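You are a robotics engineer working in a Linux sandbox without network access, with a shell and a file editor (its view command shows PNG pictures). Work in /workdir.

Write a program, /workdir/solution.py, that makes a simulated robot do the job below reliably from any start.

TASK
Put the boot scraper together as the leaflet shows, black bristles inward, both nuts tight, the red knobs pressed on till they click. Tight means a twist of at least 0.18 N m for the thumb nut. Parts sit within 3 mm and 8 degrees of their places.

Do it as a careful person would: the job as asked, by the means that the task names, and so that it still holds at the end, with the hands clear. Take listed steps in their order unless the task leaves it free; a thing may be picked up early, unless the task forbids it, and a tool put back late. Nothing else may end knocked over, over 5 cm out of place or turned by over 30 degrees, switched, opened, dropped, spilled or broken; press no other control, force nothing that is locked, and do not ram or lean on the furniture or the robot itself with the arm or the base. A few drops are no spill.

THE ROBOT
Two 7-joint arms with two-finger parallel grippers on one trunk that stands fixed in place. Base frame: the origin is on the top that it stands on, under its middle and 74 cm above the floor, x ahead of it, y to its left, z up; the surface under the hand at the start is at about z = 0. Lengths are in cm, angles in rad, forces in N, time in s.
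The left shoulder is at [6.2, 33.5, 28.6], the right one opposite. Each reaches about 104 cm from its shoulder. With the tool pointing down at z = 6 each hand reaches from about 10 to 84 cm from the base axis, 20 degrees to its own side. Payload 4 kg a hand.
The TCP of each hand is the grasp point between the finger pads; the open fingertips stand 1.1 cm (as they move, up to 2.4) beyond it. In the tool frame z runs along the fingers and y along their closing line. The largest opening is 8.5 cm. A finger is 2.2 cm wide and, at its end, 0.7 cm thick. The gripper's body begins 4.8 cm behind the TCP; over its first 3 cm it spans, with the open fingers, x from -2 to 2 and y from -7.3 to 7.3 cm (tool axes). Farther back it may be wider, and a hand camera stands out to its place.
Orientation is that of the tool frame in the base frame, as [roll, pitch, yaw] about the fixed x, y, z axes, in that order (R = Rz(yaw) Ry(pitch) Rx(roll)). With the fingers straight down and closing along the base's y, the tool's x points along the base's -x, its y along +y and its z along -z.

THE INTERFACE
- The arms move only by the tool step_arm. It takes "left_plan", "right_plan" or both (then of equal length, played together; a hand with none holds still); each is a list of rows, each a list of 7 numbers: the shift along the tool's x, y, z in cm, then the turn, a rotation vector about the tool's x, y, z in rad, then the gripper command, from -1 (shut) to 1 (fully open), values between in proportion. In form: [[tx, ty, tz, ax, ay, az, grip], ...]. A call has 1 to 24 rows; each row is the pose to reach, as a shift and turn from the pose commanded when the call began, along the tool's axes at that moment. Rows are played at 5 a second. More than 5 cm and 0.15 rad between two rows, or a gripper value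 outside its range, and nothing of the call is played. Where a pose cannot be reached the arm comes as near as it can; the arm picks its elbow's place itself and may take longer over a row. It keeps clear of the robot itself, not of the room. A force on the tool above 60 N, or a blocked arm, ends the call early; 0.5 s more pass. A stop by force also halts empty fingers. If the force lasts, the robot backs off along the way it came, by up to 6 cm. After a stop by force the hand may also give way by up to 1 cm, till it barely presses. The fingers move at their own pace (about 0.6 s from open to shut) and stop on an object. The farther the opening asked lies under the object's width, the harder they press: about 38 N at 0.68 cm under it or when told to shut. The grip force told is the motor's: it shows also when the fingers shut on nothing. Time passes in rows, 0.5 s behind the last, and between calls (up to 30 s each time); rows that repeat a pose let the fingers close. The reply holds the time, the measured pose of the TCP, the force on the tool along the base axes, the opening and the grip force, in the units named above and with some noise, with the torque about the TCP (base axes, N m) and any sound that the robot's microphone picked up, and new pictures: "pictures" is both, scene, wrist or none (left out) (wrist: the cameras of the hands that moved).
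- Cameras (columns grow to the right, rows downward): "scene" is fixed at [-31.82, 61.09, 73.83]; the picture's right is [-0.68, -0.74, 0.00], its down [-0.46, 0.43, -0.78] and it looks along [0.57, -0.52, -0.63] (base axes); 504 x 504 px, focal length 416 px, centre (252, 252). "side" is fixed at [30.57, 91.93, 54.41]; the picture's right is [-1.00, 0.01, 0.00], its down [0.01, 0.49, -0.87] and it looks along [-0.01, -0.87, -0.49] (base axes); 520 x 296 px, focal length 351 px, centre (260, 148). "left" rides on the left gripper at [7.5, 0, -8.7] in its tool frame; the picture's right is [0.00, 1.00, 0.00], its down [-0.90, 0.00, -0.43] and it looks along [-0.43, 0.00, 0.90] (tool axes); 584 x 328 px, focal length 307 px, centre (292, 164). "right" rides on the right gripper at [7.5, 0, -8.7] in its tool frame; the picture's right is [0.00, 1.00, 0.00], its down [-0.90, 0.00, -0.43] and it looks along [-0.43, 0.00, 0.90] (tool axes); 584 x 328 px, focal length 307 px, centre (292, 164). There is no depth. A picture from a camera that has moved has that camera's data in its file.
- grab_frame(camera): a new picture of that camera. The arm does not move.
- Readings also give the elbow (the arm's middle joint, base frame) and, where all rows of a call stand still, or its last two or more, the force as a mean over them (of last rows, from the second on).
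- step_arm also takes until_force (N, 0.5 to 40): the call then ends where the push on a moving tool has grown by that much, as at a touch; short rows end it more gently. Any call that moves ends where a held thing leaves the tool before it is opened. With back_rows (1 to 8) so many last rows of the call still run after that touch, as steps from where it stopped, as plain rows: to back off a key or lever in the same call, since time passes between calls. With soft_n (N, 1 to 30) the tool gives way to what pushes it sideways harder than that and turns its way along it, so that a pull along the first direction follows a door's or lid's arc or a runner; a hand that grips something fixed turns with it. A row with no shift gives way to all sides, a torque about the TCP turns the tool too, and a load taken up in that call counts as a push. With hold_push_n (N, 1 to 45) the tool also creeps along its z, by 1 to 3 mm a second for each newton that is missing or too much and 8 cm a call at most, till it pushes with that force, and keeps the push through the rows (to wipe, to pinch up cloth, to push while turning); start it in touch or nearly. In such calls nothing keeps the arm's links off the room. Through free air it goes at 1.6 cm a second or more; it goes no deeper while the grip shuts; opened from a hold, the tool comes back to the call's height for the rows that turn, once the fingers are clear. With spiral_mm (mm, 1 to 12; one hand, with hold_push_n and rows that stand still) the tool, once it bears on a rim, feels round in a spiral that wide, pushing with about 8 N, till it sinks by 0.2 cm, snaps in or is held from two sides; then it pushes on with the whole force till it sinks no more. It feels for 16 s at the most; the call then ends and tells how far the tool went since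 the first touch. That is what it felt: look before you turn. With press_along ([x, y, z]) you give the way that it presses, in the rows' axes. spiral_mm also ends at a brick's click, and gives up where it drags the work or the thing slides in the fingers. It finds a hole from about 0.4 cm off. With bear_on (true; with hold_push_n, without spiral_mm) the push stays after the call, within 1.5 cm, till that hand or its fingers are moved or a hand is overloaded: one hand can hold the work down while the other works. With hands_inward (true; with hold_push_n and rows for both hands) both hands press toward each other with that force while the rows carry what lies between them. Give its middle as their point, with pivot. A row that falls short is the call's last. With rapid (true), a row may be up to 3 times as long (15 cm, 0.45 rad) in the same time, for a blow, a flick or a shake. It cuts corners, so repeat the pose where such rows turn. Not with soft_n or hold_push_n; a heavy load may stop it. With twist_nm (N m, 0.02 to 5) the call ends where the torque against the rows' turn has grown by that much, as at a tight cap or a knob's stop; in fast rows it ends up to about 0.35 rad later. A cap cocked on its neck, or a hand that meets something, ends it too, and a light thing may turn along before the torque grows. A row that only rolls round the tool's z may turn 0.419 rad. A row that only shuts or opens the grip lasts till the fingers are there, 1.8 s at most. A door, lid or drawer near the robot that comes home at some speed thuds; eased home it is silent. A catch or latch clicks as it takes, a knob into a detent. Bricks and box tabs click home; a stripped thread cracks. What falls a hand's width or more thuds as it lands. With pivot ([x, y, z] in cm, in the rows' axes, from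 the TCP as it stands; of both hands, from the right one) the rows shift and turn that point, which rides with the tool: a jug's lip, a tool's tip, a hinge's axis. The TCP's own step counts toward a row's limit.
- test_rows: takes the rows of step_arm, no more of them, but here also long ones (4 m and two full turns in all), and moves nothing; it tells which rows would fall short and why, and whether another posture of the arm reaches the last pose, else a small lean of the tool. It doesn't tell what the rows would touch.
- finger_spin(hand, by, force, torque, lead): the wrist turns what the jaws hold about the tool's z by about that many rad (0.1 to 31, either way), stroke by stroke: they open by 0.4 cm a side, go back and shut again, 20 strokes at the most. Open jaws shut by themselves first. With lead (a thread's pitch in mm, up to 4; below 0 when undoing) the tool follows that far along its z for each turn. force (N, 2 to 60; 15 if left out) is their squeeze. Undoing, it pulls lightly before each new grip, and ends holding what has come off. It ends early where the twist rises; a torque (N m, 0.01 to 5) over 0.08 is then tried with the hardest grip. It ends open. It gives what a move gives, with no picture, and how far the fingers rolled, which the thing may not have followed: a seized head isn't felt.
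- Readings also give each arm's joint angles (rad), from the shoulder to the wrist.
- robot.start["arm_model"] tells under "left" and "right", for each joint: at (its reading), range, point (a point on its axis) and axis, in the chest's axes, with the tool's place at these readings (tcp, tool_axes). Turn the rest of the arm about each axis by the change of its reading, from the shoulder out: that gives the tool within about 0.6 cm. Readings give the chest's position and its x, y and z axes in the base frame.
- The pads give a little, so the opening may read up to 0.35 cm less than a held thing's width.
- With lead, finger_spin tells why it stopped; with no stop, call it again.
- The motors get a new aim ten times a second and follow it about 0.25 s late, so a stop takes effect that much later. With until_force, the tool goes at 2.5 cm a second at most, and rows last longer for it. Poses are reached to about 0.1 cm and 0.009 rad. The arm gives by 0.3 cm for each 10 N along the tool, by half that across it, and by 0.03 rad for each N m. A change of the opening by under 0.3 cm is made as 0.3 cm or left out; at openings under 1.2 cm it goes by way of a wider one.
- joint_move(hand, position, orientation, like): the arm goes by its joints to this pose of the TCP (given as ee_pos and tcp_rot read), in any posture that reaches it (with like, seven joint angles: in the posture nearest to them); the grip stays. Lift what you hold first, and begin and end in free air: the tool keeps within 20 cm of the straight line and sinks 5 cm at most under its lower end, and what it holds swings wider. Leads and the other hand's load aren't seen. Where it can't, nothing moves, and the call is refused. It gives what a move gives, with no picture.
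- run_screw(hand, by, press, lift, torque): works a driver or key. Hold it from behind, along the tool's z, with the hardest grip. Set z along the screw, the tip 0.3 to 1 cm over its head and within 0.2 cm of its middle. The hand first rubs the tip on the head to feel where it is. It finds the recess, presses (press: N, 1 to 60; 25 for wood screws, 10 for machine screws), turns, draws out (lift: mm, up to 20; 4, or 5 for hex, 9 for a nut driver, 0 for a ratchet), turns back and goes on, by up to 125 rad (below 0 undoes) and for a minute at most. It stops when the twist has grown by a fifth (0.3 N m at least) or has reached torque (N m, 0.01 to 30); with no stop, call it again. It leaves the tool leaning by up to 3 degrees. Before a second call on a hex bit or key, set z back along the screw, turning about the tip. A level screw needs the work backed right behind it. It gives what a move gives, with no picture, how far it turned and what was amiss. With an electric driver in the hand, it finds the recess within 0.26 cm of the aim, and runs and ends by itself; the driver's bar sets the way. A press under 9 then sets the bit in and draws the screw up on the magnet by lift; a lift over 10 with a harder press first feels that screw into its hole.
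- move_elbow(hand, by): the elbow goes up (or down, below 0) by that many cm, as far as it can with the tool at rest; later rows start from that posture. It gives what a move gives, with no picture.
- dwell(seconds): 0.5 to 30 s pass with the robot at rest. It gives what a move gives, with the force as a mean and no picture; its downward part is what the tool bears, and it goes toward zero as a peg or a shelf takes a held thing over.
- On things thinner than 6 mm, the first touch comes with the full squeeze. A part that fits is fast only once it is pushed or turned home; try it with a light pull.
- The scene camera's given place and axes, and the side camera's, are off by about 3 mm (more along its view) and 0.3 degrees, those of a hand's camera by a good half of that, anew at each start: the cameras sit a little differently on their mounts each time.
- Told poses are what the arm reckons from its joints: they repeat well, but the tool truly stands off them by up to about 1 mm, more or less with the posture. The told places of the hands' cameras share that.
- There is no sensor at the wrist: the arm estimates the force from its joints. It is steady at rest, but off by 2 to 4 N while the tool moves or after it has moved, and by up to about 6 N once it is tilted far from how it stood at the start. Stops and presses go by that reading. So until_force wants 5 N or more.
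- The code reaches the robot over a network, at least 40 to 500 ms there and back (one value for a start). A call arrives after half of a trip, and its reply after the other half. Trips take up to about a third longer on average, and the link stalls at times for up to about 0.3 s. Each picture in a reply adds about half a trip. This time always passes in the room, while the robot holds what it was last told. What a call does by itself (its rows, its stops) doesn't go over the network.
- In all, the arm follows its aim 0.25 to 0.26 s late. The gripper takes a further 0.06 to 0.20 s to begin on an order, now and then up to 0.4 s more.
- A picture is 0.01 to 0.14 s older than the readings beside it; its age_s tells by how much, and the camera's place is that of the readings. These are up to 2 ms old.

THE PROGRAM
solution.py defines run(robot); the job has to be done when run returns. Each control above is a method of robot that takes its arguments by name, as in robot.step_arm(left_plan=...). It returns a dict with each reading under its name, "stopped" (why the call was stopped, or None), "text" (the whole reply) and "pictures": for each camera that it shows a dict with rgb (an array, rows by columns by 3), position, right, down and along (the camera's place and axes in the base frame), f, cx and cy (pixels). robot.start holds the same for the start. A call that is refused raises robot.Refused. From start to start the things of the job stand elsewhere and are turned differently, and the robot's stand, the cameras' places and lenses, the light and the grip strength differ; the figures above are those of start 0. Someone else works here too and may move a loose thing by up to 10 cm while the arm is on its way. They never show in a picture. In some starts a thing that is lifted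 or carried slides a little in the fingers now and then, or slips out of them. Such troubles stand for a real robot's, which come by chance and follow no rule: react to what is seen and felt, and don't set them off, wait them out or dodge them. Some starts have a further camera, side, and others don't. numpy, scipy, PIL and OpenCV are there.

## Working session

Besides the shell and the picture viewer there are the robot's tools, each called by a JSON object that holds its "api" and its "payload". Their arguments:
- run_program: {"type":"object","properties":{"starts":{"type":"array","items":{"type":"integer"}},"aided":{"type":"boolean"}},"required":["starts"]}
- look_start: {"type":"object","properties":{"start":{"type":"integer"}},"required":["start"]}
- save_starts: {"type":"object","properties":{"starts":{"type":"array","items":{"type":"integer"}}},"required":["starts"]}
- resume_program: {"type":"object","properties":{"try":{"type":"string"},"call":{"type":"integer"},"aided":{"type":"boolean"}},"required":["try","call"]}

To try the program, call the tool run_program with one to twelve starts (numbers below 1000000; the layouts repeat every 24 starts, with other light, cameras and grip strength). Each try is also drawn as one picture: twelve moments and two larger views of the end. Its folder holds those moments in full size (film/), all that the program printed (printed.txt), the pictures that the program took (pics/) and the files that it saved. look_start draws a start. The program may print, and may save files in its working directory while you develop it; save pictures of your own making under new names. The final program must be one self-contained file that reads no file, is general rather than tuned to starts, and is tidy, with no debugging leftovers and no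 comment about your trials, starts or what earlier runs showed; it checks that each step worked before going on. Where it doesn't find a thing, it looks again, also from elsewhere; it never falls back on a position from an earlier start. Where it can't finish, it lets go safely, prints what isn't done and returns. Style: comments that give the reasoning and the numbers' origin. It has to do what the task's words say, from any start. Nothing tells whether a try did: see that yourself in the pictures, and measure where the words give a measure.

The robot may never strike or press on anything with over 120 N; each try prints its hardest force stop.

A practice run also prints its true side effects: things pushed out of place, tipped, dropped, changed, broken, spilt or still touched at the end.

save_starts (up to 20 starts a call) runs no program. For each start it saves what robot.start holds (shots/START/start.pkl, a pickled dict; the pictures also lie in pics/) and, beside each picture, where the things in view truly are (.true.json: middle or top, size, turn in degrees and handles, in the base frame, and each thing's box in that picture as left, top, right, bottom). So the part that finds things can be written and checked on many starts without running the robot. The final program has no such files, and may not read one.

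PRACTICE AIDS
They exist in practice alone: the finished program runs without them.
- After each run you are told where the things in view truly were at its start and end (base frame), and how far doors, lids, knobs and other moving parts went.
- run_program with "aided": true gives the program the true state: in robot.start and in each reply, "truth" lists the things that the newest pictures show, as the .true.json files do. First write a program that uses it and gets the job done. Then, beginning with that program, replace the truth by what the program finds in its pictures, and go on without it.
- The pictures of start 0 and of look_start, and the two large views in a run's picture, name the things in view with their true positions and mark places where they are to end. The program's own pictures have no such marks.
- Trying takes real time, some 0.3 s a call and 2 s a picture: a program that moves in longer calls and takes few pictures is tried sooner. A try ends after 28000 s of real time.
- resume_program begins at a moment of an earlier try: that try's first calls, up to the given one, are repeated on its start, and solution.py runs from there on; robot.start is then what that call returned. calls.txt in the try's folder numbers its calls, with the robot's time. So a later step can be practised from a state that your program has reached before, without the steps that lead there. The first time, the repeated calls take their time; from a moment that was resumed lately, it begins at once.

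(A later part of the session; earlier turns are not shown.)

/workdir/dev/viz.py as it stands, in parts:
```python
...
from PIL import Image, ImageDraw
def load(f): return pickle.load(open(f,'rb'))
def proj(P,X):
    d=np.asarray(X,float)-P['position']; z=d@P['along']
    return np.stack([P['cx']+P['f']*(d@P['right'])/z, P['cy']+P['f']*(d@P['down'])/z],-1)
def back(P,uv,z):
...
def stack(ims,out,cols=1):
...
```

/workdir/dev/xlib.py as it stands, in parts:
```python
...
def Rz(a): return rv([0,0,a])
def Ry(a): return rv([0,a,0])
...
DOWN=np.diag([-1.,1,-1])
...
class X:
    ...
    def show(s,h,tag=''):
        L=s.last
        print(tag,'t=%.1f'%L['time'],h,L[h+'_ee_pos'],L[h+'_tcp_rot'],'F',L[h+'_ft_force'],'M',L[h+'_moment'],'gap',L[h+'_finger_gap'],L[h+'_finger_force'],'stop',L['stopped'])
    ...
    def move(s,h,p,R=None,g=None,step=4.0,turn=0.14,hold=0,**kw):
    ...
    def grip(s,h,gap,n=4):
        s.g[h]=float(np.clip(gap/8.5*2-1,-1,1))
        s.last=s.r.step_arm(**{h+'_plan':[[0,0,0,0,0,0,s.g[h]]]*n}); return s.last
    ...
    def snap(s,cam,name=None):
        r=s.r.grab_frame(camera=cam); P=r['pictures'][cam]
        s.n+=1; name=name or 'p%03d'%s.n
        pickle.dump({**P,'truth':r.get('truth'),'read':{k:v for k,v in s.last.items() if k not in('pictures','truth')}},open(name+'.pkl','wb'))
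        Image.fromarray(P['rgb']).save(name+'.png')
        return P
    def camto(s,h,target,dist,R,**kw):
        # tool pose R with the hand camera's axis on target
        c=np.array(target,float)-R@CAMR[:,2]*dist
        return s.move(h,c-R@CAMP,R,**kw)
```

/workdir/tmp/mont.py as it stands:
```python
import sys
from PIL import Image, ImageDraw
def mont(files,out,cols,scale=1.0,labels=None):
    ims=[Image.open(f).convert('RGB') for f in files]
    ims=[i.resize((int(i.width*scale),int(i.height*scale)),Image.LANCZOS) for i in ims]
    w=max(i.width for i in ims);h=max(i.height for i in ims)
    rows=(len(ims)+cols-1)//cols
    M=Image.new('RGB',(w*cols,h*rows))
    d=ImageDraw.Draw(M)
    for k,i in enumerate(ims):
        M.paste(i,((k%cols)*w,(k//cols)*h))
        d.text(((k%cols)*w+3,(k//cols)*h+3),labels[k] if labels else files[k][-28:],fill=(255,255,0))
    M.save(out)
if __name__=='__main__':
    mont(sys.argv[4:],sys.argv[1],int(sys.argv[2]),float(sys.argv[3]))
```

View /workdir/tmp/a.png

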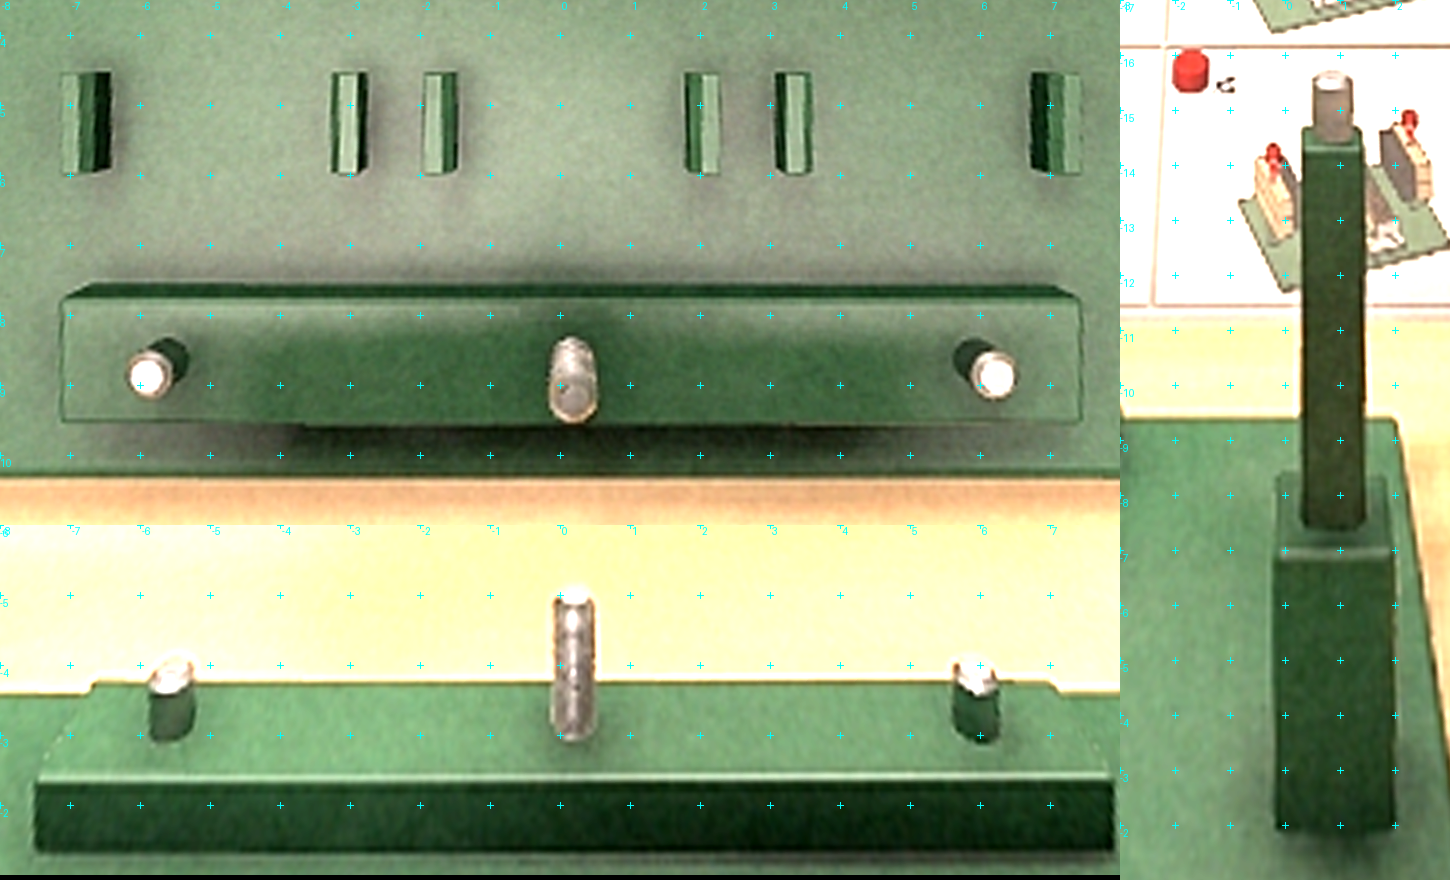

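```bash
cd /workdir; cat > dev/dimfit.py <<'E'
import numpy as np, cv2
from viz import *
from scipy.spatial.transform import Rotation as Rot
from scipy.ndimage import map_coordinates
def rv(v): return Rot.from_rotvec(v).as_matrix()
class M:
    def __init__(s): s.X=[];s.T=[];s.N1=[];s.N2=[];s.solids=[];s.cyl=[]
    def line(s,a,b,n1,n2,n):
        a,b=np.array(a,float),np.array(b,float)
        for t in np.linspace(0.12,0.88,n):
            s.X.append(a+(b-a)*t);s.T.append((b-a)/np.linalg.norm(b-a));s.N1.append(n1);s.N2.append(n2)
    def box(s,lo,hi,n=(4,4,3),skip=()):
        lo,hi=np.minimum(lo,hi),np.maximum(lo,hi); E=np.eye(3); s.solids.append((lo,hi))
        for k in range(3):
            i,j=(k+1)%3,(k+2)%3
            for si in(0,1):
                for sj in(0,1):
                    if any((i,si)==q or (j,sj)==q for q in skip): continue
                    a=lo.copy().astype(float);a[i]=(lo,hi)[si][i];a[j]=(lo,hi)[sj][j];b=a.copy();b[k]=hi[k]
                    if n[k]: s.line(a,b,E[i]*(2*si-1),E[j]*(2*sj-1),n[k])
    def ring(s,c,r,up=1,n=12,hole=False):
        for a in np.arange(n)*2*np.pi/n:
            e=np.array([np.cos(a),np.sin(a),0]); s.X.append(np.array(c)+r*e); s.T.append([-e[1],e[0],0]); s.N1.append([0,0,up]); s.N2.append([0,0,up] if hole else e)
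    def cylinder(s,c,r,z0,z1,n=4): s.cyl.append((np.array(c,float),r,z0,z1,n))
    def view(s,C):
        X,T,N1,N2=[list(a) for a in(s.X,s.T,s.N1,s.N2)]
        for c,r,z0,z1,n in s.cyl:
            d=C[:2]-c; L=np.linalg.norm(d); a=np.arctan2(d[1],d[0]); b=np.arccos(min(1,r/L))
            for sg in(1,-1):
                for z in np.linspace(z0,z1,n+2)[1:-1]:
                    p=np.array([*(c+r*np.array([np.cos(a+sg*b),np.sin(a+sg*b)])),z]); X.append(p);T.append([0,0,1]);v=(C-p) if L>2*r else (p-C);N1.append(v);N2.append(v)
        return [np.array(a,float) for a in(X,T,N1,N2)]
    def visible(s,C):
        X,T,N1,N2=s.view(C); V=C-X; V/=np.linalg.norm(V,axis=1)[:,None]
        ok=((V*N1).sum(1)>0.1)|((V*N2).sum(1)>0.1)
        for lo,hi in s.solids:
            with np.errstate(all='ignore'):
                a=(lo+0.02-X)/V;b=(hi-0.02-X)/V
            t0=np.minimum(a,b).max(1);t1=np.maximum(a,b).min(1)
            ok&=~((t1>t0)&(t1>0.03))
        return ok
def cam(P,e):
    Rc=np.stack([P['right'],P['down'],P['along']],1)
    R2=Rc@rv(e[3:6]); return dict(P,position=P['position']+Rc@e[:3],right=R2[:,0],down=R2[:,1],along=R2[:,2])
FM=np.zeros((328,584),np.uint8)
cv2.fillPoly(FM,[np.array([[0,290],[90,280],[120,230],[152,203],[186,203],[196,245],[165,328],[0,328]]),np.array([[584,290],[500,280],[470,230],[435,203],[398,203],[394,245],[420,328],[584,328]])],1)
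def fit(objs,par,free,sig,ranges=(7,5,4,3,2.5,2,2,2),out=None):
    """objs: list of (builder(par)->(M,R,p), [pics]); par: dict"""
    def geo(par):
        e=np.array([par['e%d'%i] for i in range(6)]); res=[]
        for b,pics in objs:
            m,R,p=b(par)
            for P in pics:
                Q=cam(P,e); C=R.T@(Q['position']-p); X,T,_,_=m.view(C)
                res.append((Q,proj(Q,X@R.T+p),proj(Q,(X+0.01*T)@R.T+p),m,C))
        return res
    par=dict(par); p0=dict(par)
    for rng in ranges:
        G=geo(par); obs=[]
        for Q,uv,uv2,m,C in G:
            ok=m.visible(C)&(uv[:,0]>8)&(uv[:,0]<576)&(uv[:,1]>8)&(uv[:,1]<320)
            ok[ok]&=FM[uv[ok,1].astype(int),uv[ok,0].astype(int)]==0
            t=uv2-uv;t/=np.linalg.norm(t,axis=1)[:,None]+1e-12;n=t[:,::-1]*[1,-1]
            S=np.arange(-rng-0.5,rng+0.51,0.25); im=np.sqrt(Q['rgb'].astype(float)+10)
            pr=0
            for k in(-1.5,0,1.5):
                pts=uv[:,None]+S[None,:,None]*n[:,None]+k*t[:,None]-0.5
                pr=pr+np.stack([map_coordinates(cv2.GaussianBlur(im[...,c],(0,0),0.6),[pts[...,1],pts[...,0]],order=3,mode='nearest') for c in range(3)],-1)/3
            g=np.linalg.norm(pr[:,4:]-pr[:,:-4],axis=-1); S=S[2:-2]
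            k=(g*np.exp(-0.5*(S/rng)**2)).argmax(1); gm=g[np.arange(len(k)),k]
            ok&=(k>0)&(k<len(S)-1)&(gm>0.45)
            obs.append((ok,n,uv+n*S[k][:,None],np.minimum(gm,2)/2))
        def res(par): return np.concatenate([(((g[1]-o[2])*o[1]).sum(1))[o[0]] for g,o in zip(geo(par),obs)])
        w0=np.concatenate([o[3][o[0]] for o in obs])
        r=res(par); J=np.stack([(res(dict(par,**{k:par[k]+1e-3}))-r)/1e-3 for k in free],1); dx=np.zeros(len(free))
        pri=np.array([1/sig.get(k,0.5) for k in free]); off=np.array([par[k]-p0[k] for k in free])
        for it in range(6):
            rr=r+J@dx; w=w0/(1+(rr/(rng/3))**2)/0.5**2
            H=J.T@(J*w[:,None])+np.diag(pri**2); dx=-np.linalg.solve(H,J.T@(w*r)+pri**2*off)
        for k,d in zip(free,dx): par[k]+=d
    sd=np.sqrt(np.diag(np.linalg.inv(H)))
    print('rms',np.sqrt(np.mean(rr**2)),len(rr)); print(' '.join('%s=%.3f(%.3f)'%(k,par[k],s) for k,s in zip(free,sd)))
    ims=[]
    for (Q,uv,_,m,C),o in zip(geo(par),obs):
        s=3; I=Image.fromarray(Q['rgb']).resize((584*s,328*s),Image.BICUBIC); d=ImageDraw.Draw(I); v=m.visible(C)
        for p,k in zip(uv[v]*s,o[0][v]): d.ellipse([p[0]-1.5,p[1]-1.5,p[0]+1.5,p[1]+1.5],fill=(255,0,255) if k else (0,200,255))
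        u=uv[v]; lo=np.clip(u.min(0)-12,0,[584,328]);hi=np.clip(u.max(0)+12,0,[584,328])
        ims.append(I.crop((*(lo*s).astype(int),*(hi*s).astype(int))))
    return par,ims
E
cat > dev/fit_base.py <<'E'
from dimfit import *
d='/workdir/runs/004_start22/'
def base(q):
    m=M()
    m.box(np.array([-q['bx'],-q['by'],1.2]),np.array([q['bx'],q['by'],2.0]),(14,20,0),skip=[(2,0)])
    for s in(1,-1):
        m.box(np.array([s*q['l0'],-q['ly'],2]),np.array([s*q['l1'],q['ly'],q['lz']]),(3,14,2))
        for y in(-1,1):
            m.cylinder([s*q['px'],y*q['py']],q['pr'],q['lz'],q['pz']-0.15,2); m.ring([s*q['px'],y*q['py'],q['pz']],q['pt'],n=8,hole=True)
        m.cylinder([s*q['px'],0],q['sr'],q['lz'],q['sz']-0.1,5); m.ring([s*q['px'],0,q['sz']],q['st'],n=8,hole=True)
        for c in(-1,0,1):
            for y in(-1,1): m.box(np.array([s*q['r0'],c*q['pitch']+y*q['ri'],2]),np.array([s*q['r1'],c*q['pitch']+y*q['ro'],q['rz']]),(3,1,1))
        Y=s*q['Y']
        m.box(np.array([-q['dx'],Y-q['dy'],2]),np.array([q['dx'],Y+q['dy'],q['dz']]),(3,3,6))
        m.box(np.array([-q['w'],Y-q['w'],q['dz']]),np.array([q['w'],Y+q['w'],q['wz']]),(2,2,10))
        m.cylinder([0,Y],q['tr'],q['wz'],q['tz']-0.15,3); m.ring([0,Y,q['tz']],q['tt'],n=10,hole=True)
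    return m,np.eye(3),np.array([34,1,0.])
par=dict(bx=10.5,by=14.5,l0=7.6,l1=9.5,ly=7.2,lz=3.0,px=8.7,py=5.75,pr=.3,pz=3.8,pt=.22,sr=.3,sz=5.0,st=.25,r0=4.5,r1=6.0,pitch=5,ri=1.7,ro=2.0,rz=2.6,Y=12.2,dx=1.0,dy=1.0,dz=7.2,w=.55,wz=14.2,tr=.38,tz=15.4,tt=.3,**{'e%d'%i:0. for i in range(6)})
par['e0']=-0.15
pics=[load(d+n+'.pkl') for n in 'ledge_far_top ledge_far_obl ledge_near_top ledge_near_obl post_l post_l_tip post_l_top bar_top side_top side_obl sole_a'.split()]
sig={'e0':.2,'e1':.2,'e2':.2,'e3':.004,'e4':.004,'e5':.004}
par,ims=fit([(base,pics)],par,['e%d'%i for i in range(6)],sig,ranges=(6,4,3))
par,ims=fit([(base,pics)],par,list(par),sig,ranges=(4,3,2.5,2,2,1.5))
stack([ims[1].resize((ims[1].width*2//3,ims[1].height*2//3)),ims[6]],'/workdir/tmp/a.png')
import json; json.dump(par,open('/workdir/tmp/basepar.json','w'))
E
cd dev; time python3 fit_base.py
```

```text
rms 1.30789418876759 2145
e0=-0.184(0.005) e1=-0.148(0.004) e2=0.379(0.004) e3=0.001(0.000) e4=0.002(0.000) e5=-0.000(0.000)
rms 0.5772191944474949 2173
bx=10.464(0.005) by=14.475(0.004) l0=7.578(0.004) l1=9.257(0.005) ly=6.969(0.006) lz=3.158(0.005) px=8.402(0.004) py=5.507(0.005) pr=0.230(0.006) pz=3.884(0.008) pt=0.225(0.004) sr=0.295(0.005) sz=5.013(0.010) st=0.186(0.006) r0=4.513(0.006) r1=5.896(0.007) pitch=5.024(0.003) ri=1.719(0.003) ro=1.965(0.004) rz=2.591(0.007) Y=12.214(0.003) dx=1.072(0.006) dy=1.071(0.005) dz=7.041(0.013) w=0.596(0.003) wz=14.104(0.009) tr=0.373(0.010) tz=15.139(0.012) tt=0.296(0.009) e0=-0.199(0.005) e1=-0.209(0.005) e2=0.452(0.005) e3=-0.001(0.000) e4=0.002(0.000) e5=-0.001(0.000)
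real	0m10.885s
user	0m11.396s
sys	0m0.228s
```

View /workdir/tmp/a.png

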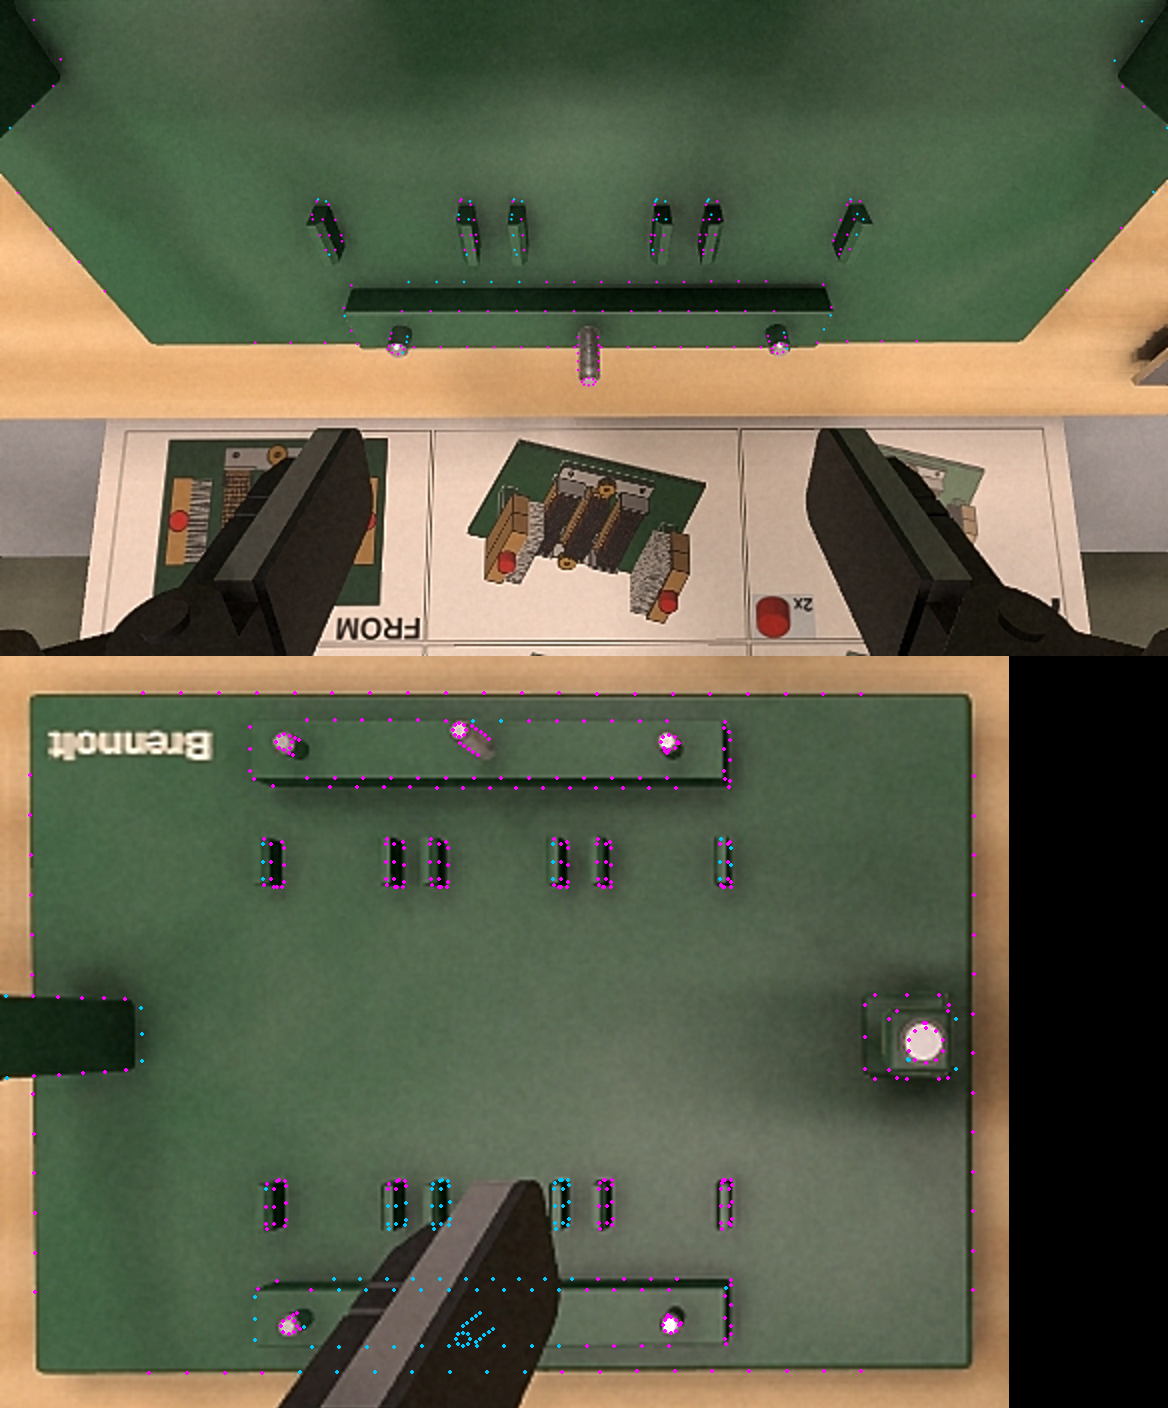

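```bash
cd /workdir/dev; python3 - <<'E'
import re
s=open('fit_base.py').read()
s=s.replace("q['by'],2.0])","q['by'],q['bz']])").replace("-q['ly'],2]","-q['ly'],q['bz']]").replace("y*q['ri'],2]","y*q['ri'],q['bz']]").replace("Y-q['dy'],2]","Y-q['dy'],q['bz']]")
s=s.replace("par=dict(bx=10.5,by=14.5,l0=7.6,l1=9.5,ly=7.2,lz=3.0,px=8.7,py=5.75,pr=.3,pz=3.8,pt=.22,sr=.3,sz=5.0,st=.25,r0=4.5,r1=6.0,pitch=5,ri=1.7,ro=2.0,rz=2.6,Y=12.2,dx=1.0,dy=1.0,dz=7.2,w=.55,wz=14.2,tr=.38,tz=15.4,tt=.3,",
"par=dict(bz=2.4,bx=10.5,by=14.5,l0=7.55,l1=9.25,ly=7.0,lz=3.3,px=8.4,py=5.5,pr=.3,pz=4.1,pt=.22,sr=.3,sz=5.2,st=.2,r0=4.5,r1=5.9,pitch=5,ri=1.7,ro=2.0,rz=2.9,Y=12.2,dx=1.1,dy=1.1,dz=7.3,w=.6,wz=14.3,tr=.4,tz=15.4,tt=.3,")
s=s.replace("par['e0']=-0.15","par['e0']=-0.19;par['e1']=-0.1;par['e2']=0.2")
open('fit_base.py','w').write(s)
E
python3 fit_base.py
```

```text
rms 1.124567235141625 2405
e0=-0.235(0.004) e1=-0.156(0.004) e2=0.198(0.004) e3=-0.003(0.000) e4=0.003(0.000) e5=-0.002(0.000)
rms 0.5472933929328242 2335
bz=2.243(0.005) bx=10.370(0.005) by=14.370(0.005) l0=7.546(0.004) l1=9.263(0.004) ly=6.968(0.005) lz=3.209(0.006) px=8.401(0.004) py=5.497(0.005) pr=0.283(0.005) pz=3.928(0.008) pt=0.254(0.004) sr=0.294(0.005) sz=5.055(0.010) st=0.184(0.006) r0=4.494(0.005) r1=5.866(0.006) pitch=5.011(0.003) ri=1.660(0.003) ro=2.014(0.003) rz=2.843(0.008) Y=12.209(0.003) dx=1.041(0.006) dy=1.054(0.006) dz=7.169(0.015) w=0.574(0.002) wz=14.022(0.009) tr=0.367(0.010) tz=15.166(0.012) tt=0.303(0.008) e0=-0.218(0.004) e1=-0.222(0.005) e2=0.350(0.005) e3=-0.003(0.000) e4=0.002(0.000) e5=-0.001(0.000)
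```

```bash
cd /workdir/dev; python3 - <<'E'
s=open('dimfit.py').read()
s=s.replace("Q=cam(P,e); C=","Q=cam(P,e); Q['f']=P['f']*(1+par.get('df',0)); Q['k1']=par.get('k1',0); nm=P.get('name'); Q['position']=Q['position']+np.array([par.get('%s_%d'%(nm,i),0) for i in range(3)]); C=")
open('dimfit.py','w').write(s)
s=open('viz.py').read()
s=s.replace("def load(f): return pickle.load(open(f,'rb'))","def load(f): return dict(pickle.load(open(f,'rb')),name=f.split('/')[-1][:-4])")
s=s.replace("    return np.stack([P['cx']+P['f']*(d@P['right'])/z, P['cy']+P['f']*(d@P['down'])/z],-1)","    a,b=(d@P['right'])/z,(d@P['down'])/z; k=1+P.get('k1',0)*np.minimum(a*a+b*b,2)\n    return np.stack([P['cx']+P['f']*a*k, P['cy']+P['f']*b*k],-1)")
open('viz.py','w').write(s)
s=open('fit_base.py').read()
s=s.replace("par,ims=fit([(base,pics)],par,list(par),sig,ranges=(4,3,2.5,2,2,1.5))","""par,ims=fit([(base,pics)],par,list(par),sig,ranges=(4,3))
par.update(df=0,k1=0); sig.update(df=0.02,k1=0.05)
for P in pics:
    for i in range(3): par['%s_%d'%(P['name'],i)]=0; sig['%s_%d'%(P['name'],i)]=0.03
par,ims=fit([(base,pics)],par,list(par),sig,ranges=(3,2.5,2,2,1.5))""")
open('fit_base.py','w').write(s)
E
python3 fit_base.py
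```

```text
rms 1.1245672351415819 2405
e0=-0.235(0.004) e1=-0.156(0.004) e2=0.198(0.004) e3=-0.003(0.000) e4=0.003(0.000) e5=-0.002(0.000)
rms 0.9675150589436267 2412
bz=2.244(0.005) bx=10.387(0.004) by=14.374(0.004) l0=7.562(0.004) l1=9.261(0.004) ly=6.963(0.005) lz=3.210(0.005) px=8.396(0.004) py=5.498(0.004) pr=0.273(0.005) pz=3.942(0.007) pt=0.246(0.004) sr=0.283(0.004) sz=5.063(0.009) st=0.188(0.005) r0=4.487(0.005) r1=5.880(0.006) pitch=5.010(0.003) ri=1.677(0.003) ro=1.972(0.003) rz=2.777(0.007) Y=12.208(0.003) dx=1.044(0.005) dy=1.047(0.005) dz=7.187(0.012) w=0.573(0.002) wz=14.033(0.009) tr=0.356(0.009) tz=15.150(0.012) tt=0.314(0.008) e0=-0.217(0.004) e1=-0.214(0.004) e2=0.344(0.004) e3=-0.003(0.000) e4=0.003(0.000) e5=-0.001(0.000)
rms 0.4801926554904629 2379
bz=2.254(0.024) bx=10.387(0.008) by=14.370(0.010) l0=7.567(0.006) l1=9.284(0.007) ly=6.958(0.007) lz=3.195(0.024) px=8.407(0.007) py=5.499(0.006) pr=0.289(0.005) pz=3.929(0.025) pt=0.268(0.004) sr=0.290(0.004) sz=5.053(0.025) st=0.185(0.005) r0=4.508(0.006) r1=5.870(0.007) pitch=4.997(0.004) ri=1.655(0.003) ro=2.019(0.003) rz=2.921(0.025) Y=12.179(0.009) dx=1.029(0.006) dy=1.052(0.006) dz=7.255(0.027) w=0.565(0.002) wz=14.082(0.027) tr=0.375(0.009) tz=15.239(0.028) tt=0.293(0.009) e0=-0.197(0.012) e1=-0.197(0.017) e2=0.348(0.029) e3=-0.003(0.000) e4=0.002(0.000) e5=-0.001(0.000) df=0.001(0.001) k1=-0.002(0.001) ledge_far_top_0=0.001(0.013) ledge_far_top_1=0.005(0.010) ledge_far_top_2=0.016(0.013) ledge_far_obl_0=-0.002(0.015) ledge_far_obl_1=-0.026(0.010) ledge_far_obl_2=-0.027(0.013) ledge_near_top_0=-0.027(0.013) ledge_near_top_1=-0.016(0.010) ledge_near_top_2=0.013(0.014) ledge_near_obl_0=-0.065(0.018) ledge_near_obl_1=-0.047(0.010) ledge_near_obl_2=-0.030(0.013) post_l_0=0.019(0.017) post_l_1=-0.048(0.012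) post_l_2=0.017(0.014) post_l_tip_0=0.018(0.017) post_l_tip_1=-0.037(0.012) post_l_tip_2=0.040(0.015) post_l_top_0=-0.051(0.015) post_l_top_1=0.006(0.012) post_l_top_2=0.001(0.017) bar_top_0=0.026(0.020) bar_top_1=0.043(0.022) bar_top_2=-0.052(0.025) side_top_0=0.007(0.016) side_top_1=-0.003(0.019) side_top_2=-0.012(0.020) side_obl_0=0.051(0.016) side_obl_1=0.004(0.018) side_obl_2=-0.000(0.019) sole_a_0=0.076(0.016) sole_a_1=-0.036(0.022) sole_a_2=0.033(0.022)
```

```bash
cd /workdir/dev; cat > fit_parts.py <<'E'
from dimfit import *
import json
d='/workdir/runs/004_start22/'
bp=json.load(open('/workdir/tmp/basepar.json')); E={k:v for k,v in bp.items() if k[0]=='e' and len(k)==2}
def L(s): return [load(d+n+'.pkl') for n in s.split()]
def bar(k,x0,yaw0):
    def b(q):
        m=M()
        m.box(np.array([-q['L'],-q['W'],0]),np.array([q['L'],q['W'],q['t']]),(10,3,0),skip=[(2,0)])
        for s in(1,-1):
            m.box(np.array([s*q['ti'],q['W']-q['tt'],q['t']]),np.array([s*q['L'],q['W'],q['H']]),(4,0,3),skip=[(2,0)])
            m.ring([s*q['hx'],q['hy'],q['t']],q['hr'],hole=True)
        m.ring([0,q['hy'],q['t']],q['cr'],hole=True)
        return m,rv([0,0,np.radians(yaw0)+q['a'+k]]),np.array([x0+q['x'+k],28+q['y'+k],2.0])
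    return b
par=dict(L=7,W=1.45,t=.3,ti=2.4,tt=.3,H=3.0,hx=5.5,hy=-.45,hr=.35,cr=.35,a1=0,x1=0,y1=0,a2=0,x2=0,y2=0,**E)
pics=L('bar_top post_l_tip post_l_top sole_top sole_a')
par,ims=fit([(bar('1',39.95,-90),pics),(bar('2',45.5,90),pics[:2])],par,[k for k in par if k not in E],{},ranges=(5,4,3,2,2))
out=[ims[0],ims[1]]
def side(k,x0,y0):
    def b(q):
        m=M()
        m.box(np.array([q['x0'],-q['L'],0]),np.array([q['x1'],q['L'],q['H']]),(3,10,3))
        m.box(np.array([q['x1'],-q['bl'],q['b0']]),np.array([q['bx'],q['bl'],q['b1']]),(3,10,3),skip=[(0,0)])
        h=q['h'];c=[(-h,-h),(h,-h),(h,h),(-h,h)]
        for i in range(4): m.line([*c[i],q['H']],[*c[i-1],q['H']],[0,0,1],[0,0,1],4)
        return m,rv([0,0,np.pi+q['a'+k]]),np.array([x0+q['X'+k],y0+q['Y'+k],1.2])
    return b
par=dict(x0=-1.3,x1=1.3,L=5.5,H=3.4,bl=5.1,b0=.3,b1=3.1,bx=3.9,h=.66,a1=0,X1=0,Y1=0,**E)
par,ims=fit([(side('1',31.5,-22.5),L('side_top side_obl small small2'))],par,[k for k in par if k not in E],{},ranges=(5,4,3,2,2))
out+=ims[:2]
stack(out,'/workdir/tmp/a.png',2)
ims=[Image.open(d+n+'.png').crop(b).resize(((b[2]-b[0])*s,(b[3]-b[1])*s),Image.BICUBIC) for n,b,s in [('small2',(215,150,375,275),5),('small',(240,150,380,275),5),('nut',(250,120,340,200),6),('ledge_near_top',(370,0,540,110),5),('sole_top',(240,50,350,300),3)]]
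stack(ims,'/workdir/tmp/b.png',3)
E
python3 fit_parts.py
```

```text
rms 0.6005183020490091 483
L=6.998(0.009) W=1.447(0.004) t=0.143(0.007) ti=2.824(0.009) tt=0.339(0.007) H=2.819(0.009) hx=5.506(0.006) hy=-0.431(0.006) hr=0.326(0.004) cr=0.325(0.005) a1=-0.003(0.001) x1=-0.065(0.004) y1=-0.005(0.005) a2=-0.000(0.001) x2=0.003(0.005) y2=-0.052(0.006)
rms 0.7387413848547209 212
x0=-1.306(0.010) x1=1.315(0.009) L=5.536(0.009) H=3.212(0.009) bl=5.105(0.010) b0=0.216(0.029) b1=2.835(0.017) bx=3.872(0.009) h=0.675(0.005) a1=0.004(0.001) X1=-0.021(0.008) Y1=0.008(0.006)
```

View /workdir/tmp/a.png

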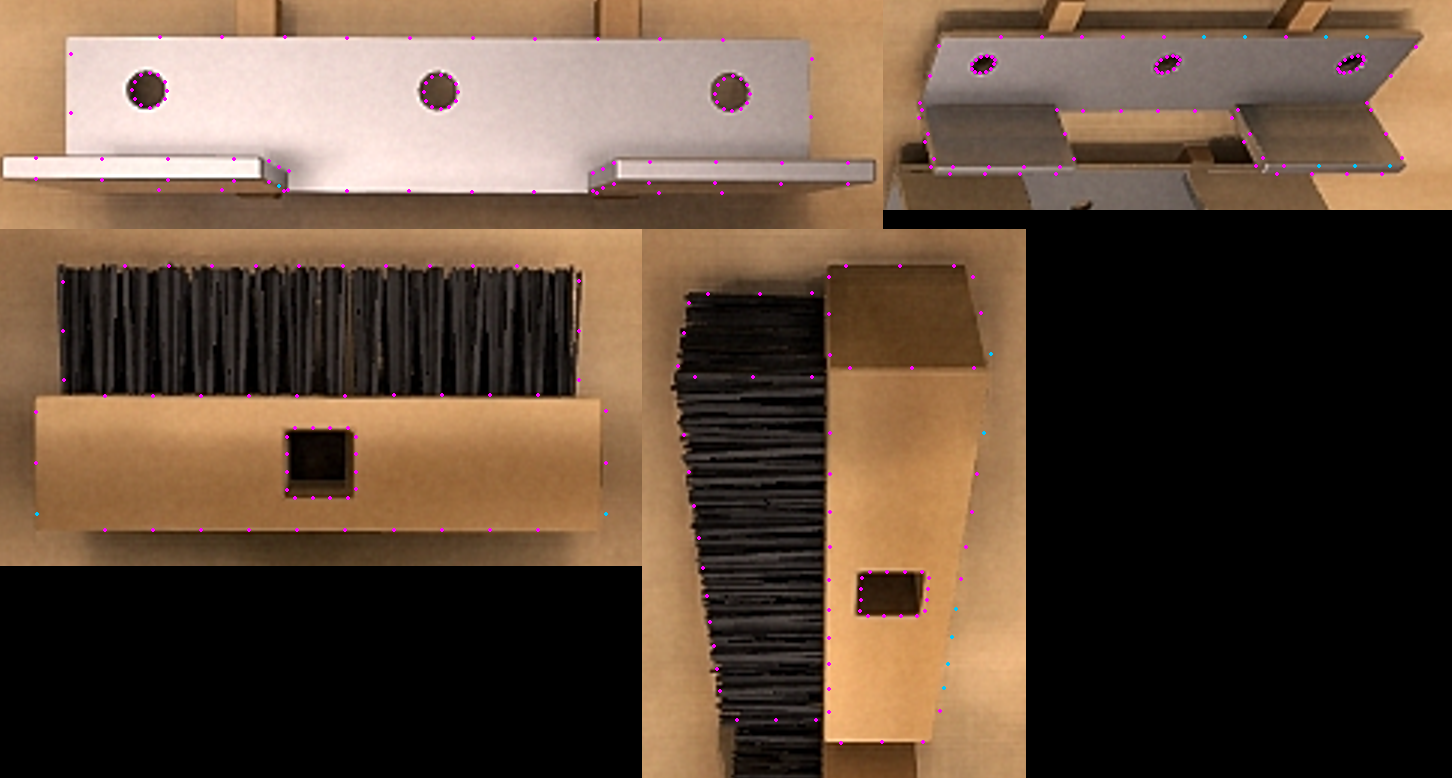

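View /workdir/tmp/b.png

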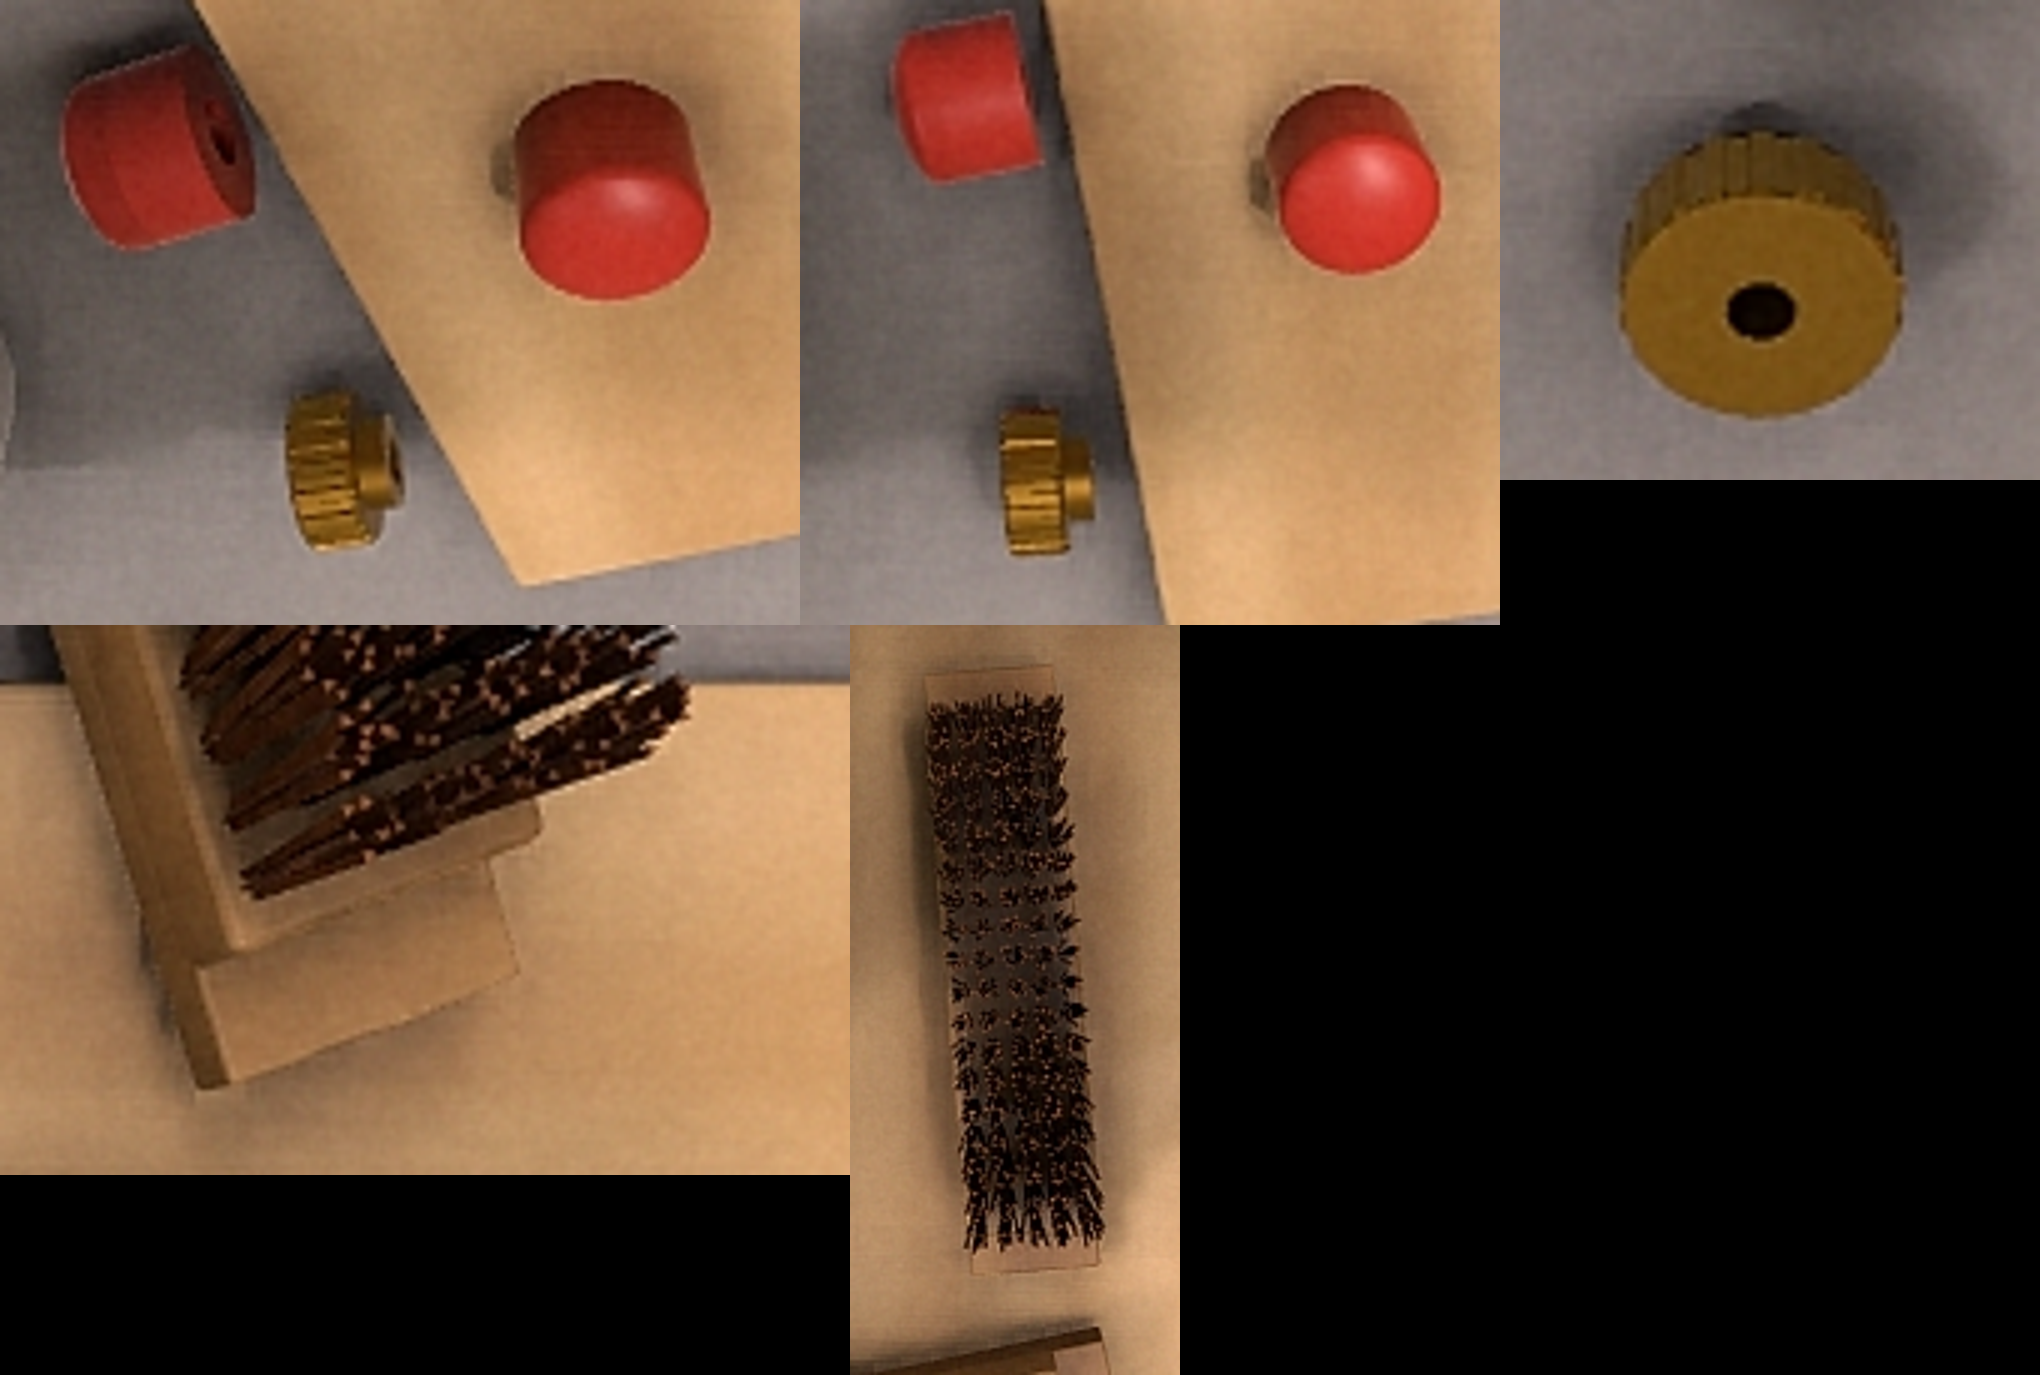

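```bash
cd /workdir
cat > dev/e3.py <<'E'
def run(robot):
    x=X(robot)
    x.move('left',[36,12,34],Rz(-90*D)@DOWN); x.show('left')
    R=Rz(90*D)@Ry(-64.4*D)@DOWN
    x.move('right',[40,-25,36],Rz(60*D)@DOWN)
    x.camto('right',[36,12,41],30,R,hold=2); x.show('right')
    for g in (8.5,6.5,5.2,4.2,3.2,2.6,1.4,0.3,0):
        x.grip('left',g,6); x.show('left','gap%g'%g); x.snap('right','front_%02d'%(g*10)); x.snap('left','own_%02d'%(g*10))
    x.grip('left',3.2,6)
    x.camto('right',[36,12,50],45,R,hold=2); x.snap('right','front_far')
    x.move('left',[36,12,34],DOWN,hold=2); x.show('left')
    x.snap('right','side_far')
    x.camto('right',[36,12,42],30,R,hold=2); x.snap('right','side_near')
    for tag,rows in [('far',[[-60,0,20,0,0,0,1]]),('spin',[[0,0,0,0,0,1.5,1],[0,0,0,0,0,3,1],[0,0,0,0,0,4.5,1]]),('self',[[0,-25,0,0,0,0,1],[0,-35,0,0,0,0,1]]),('pole',[[36,-12,20,0,0,0,1]]),('ok',[[0,0,10,0,0,0,1]])]:
        r=robot.test_rows(left_plan=rows); print(tag,{k:v for k,v in r.items()})
E
cat dev/xlib.py dev/e3.py > solution.py
```

```text
(no output)
```

{"api": "run_program", "payload": {"starts": [4]}}

```text
start 4: the program ran to its end; ended at 43 s after 42 calls; force stops 0; side effects: none; picture: runs/005_start4/film.png
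truly, at the start (base frame, cm): sole brush middle [27.0, 22.0, 3.4], turned -90.0 degrees; sole brush middle [27.0, 29.0, 3.4], turned -90.0 degrees; sole brush middle [27.0, 36.0, 3.4], turned -90.0 degrees; clamp bar middle [39.9, 28.0, 3.5], turned -90.0 degrees; clamp bar middle [45.5, 28.0, 3.5], turned 90.0 degrees; side brush middle [30.2, -22.5, 2.9], turned -180.0 degrees; side brush middle [32.4, -39.7, 2.9], turned -15.0 degrees; side brush middle [40.3, -25.9, 2.9], turned -77.0 degrees; side brush middle [48.1, -36.0, 2.9], turned -87.0 degrees; thumb nut middle [17.7, -20.0, 2.0], turned -113.0 degrees; red knob middle [23.8, -33.0, 2.3], turned 17.0 degrees; thumb nut middle [16.0, -30.6, 1.3], turned -3.0 degrees; red knob middle [18.5, -26.1, 2.3], turned 91.0 degrees; boot scraper leaflet middle [61.3, 1.0, 13.3], turned -90.0 degrees; boot scraper base middle [34.0, 1.0, 8.3], turned -90.0 degrees; boot scraper board middle [34.0, 1.0, 1.0], turned -90.0 degrees
truly, at the end (base frame, cm): sole brush middle [27.0, 22.0, 3.4], turned -90.0 degrees; sole brush middle [27.0, 29.0, 3.4], turned -90.0 degrees; sole brush middle [27.0, 36.0, 3.4], turned -90.0 degrees; clamp bar middle [39.9, 28.0, 3.5], turned -90.0 degrees; clamp bar middle [45.5, 28.0, 3.5], turned 90.0 degrees; side brush middle [30.2, -22.5, 2.9], turned -180.0 degrees; side brush middle [32.4, -39.7, 2.9], turned -15.0 degrees; side brush middle [40.3, -25.9, 2.9], turned -77.0 degrees; side brush middle [48.1, -36.0, 2.9], turned -87.0 degrees; thumb nut middle [17.7, -20.0, 2.0], turned -113.0 degrees; red knob middle [23.8, -33.0, 2.3], turned 17.0 degrees; thumb nut middle [16.0, -30.6, 1.3], turned -3.0 degrees; red knob middle [18.5, -26.1, 2.3], turned 91.0 degrees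; boot scraper base middle [34.0, 1.0, 8.3], turned -90.0 degrees; boot scraper board middle [34.0, 1.0, 1.0], turned -90.0 degrees; boot scraper leaflet middle [61.3, 1.0, 13.3], turned -90.0 degrees
.002, 1.566] F [-0.1, 1.5, -1.2] M [-0.22, 0.03, -0.1] gap 3.23 0.0 stop None
gap2.6 t=23.0 left [36.02, 11.95, 34.02] [-3.138, -0.002, 1.566] F [-0.2, 1.5, -1.1] M [-0.22, 0.04, -0.11] gap 2.64 0.1 stop None
gap1.4 t=25.9 left [36.03, 11.95, 34.02] [-3.138, -0.002, 1.567] F [-0.1, 1.5, -1.1] M [-0.23, 0.04, -0.11] gap 1.44 0.1 stop None
gap0.3 t=28.7 left [36.03, 11.95, 34.01] [-3.138, -0.002, 1.567] F [-0.1, 1.5, -1.1] M [-0.23, 0.04, -0.11] gap 0.29 0.1 stop None
gap0 t=31.1 left [36.03, 11.95, 34.01] [-3.138, -0.002, 1.567] F [-0.2, 1.5, -1.1] M [-0.24, 0.03, -0.12] gap 0.0 36.1 stop None
 t=39.7 left [35.98, 12.04, 33.98] [-3.136, 0.002, -3.136] F [-0.3, 1.4, -0.3] M [-0.17, -0.18, 0.02] gap 3.2 0.1 stop None
far {'stopped': None, 'text': 'left hand would fall short: row 1 (row 1: joint 4 at its end (1 is at the shoulder); short by 24.9 cm and 0.0 rad; no clear posture reaches the last pose from here)', 'left hand would fall short': 'row 1 (row 1: joint 4 at its end (1 is at the shoulder); short by 24.9 cm and 0.0 rad; no clear posture reaches the last pose from here)', 'pictures': {}}
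spin {'stopped': None, 'text': 'left hand would fall short: row 2, 3 (row 2: joint 6, 7 at its end (1 is at the shoulder); short by 0.1 cm and 1.309 rad; another posture of the arm reaches the last pose)', 'left hand would fall short': 'row 2, 3 (row 2: joint 6, 7 at its end (1 is at the shoulder); short by 0.1 cm and 1.309 rad; another posture of the arm reaches the last pose)', 'pictures': {}}
self {'stopped': None, 'text': 'left hand would fall short: row 1, 2 (row 1: the arm would meet the other arm; short by 4.6 cm and 0.0 rad; no clear posture reaches the last pose from here; it does with the tool turned by [0.0, -0.524, 0.0] rad about the base axes)', 'left hand would fall short': 'row 1, 2 (row 1: the arm would meet the other arm; short by 4.6 cm and 0.0 rad; no clear posture reaches the last pose from here; it does with the tool turned by [0.0, -0.524, 0.0] rad about the base axes)', 'pictures': {}}
pole {'stopped': None, 'text': "left hand would fall short: row 1 (row 1: the arm would meet the robot's body; short by 8.2 cm and 0.0 rad; no clear posture reaches the last pose from here)", 'left hand would fall short': "row 1 (row 1: the arm would meet the robot's body; short by 8.2 cm and 0.0 rad; no clear posture reaches the last pose from here)", 'pictures': {}}
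ok {'stopped': None, 'text': 'every row is in reach', 'every row is in reach': '', 'pictures': {}}
```

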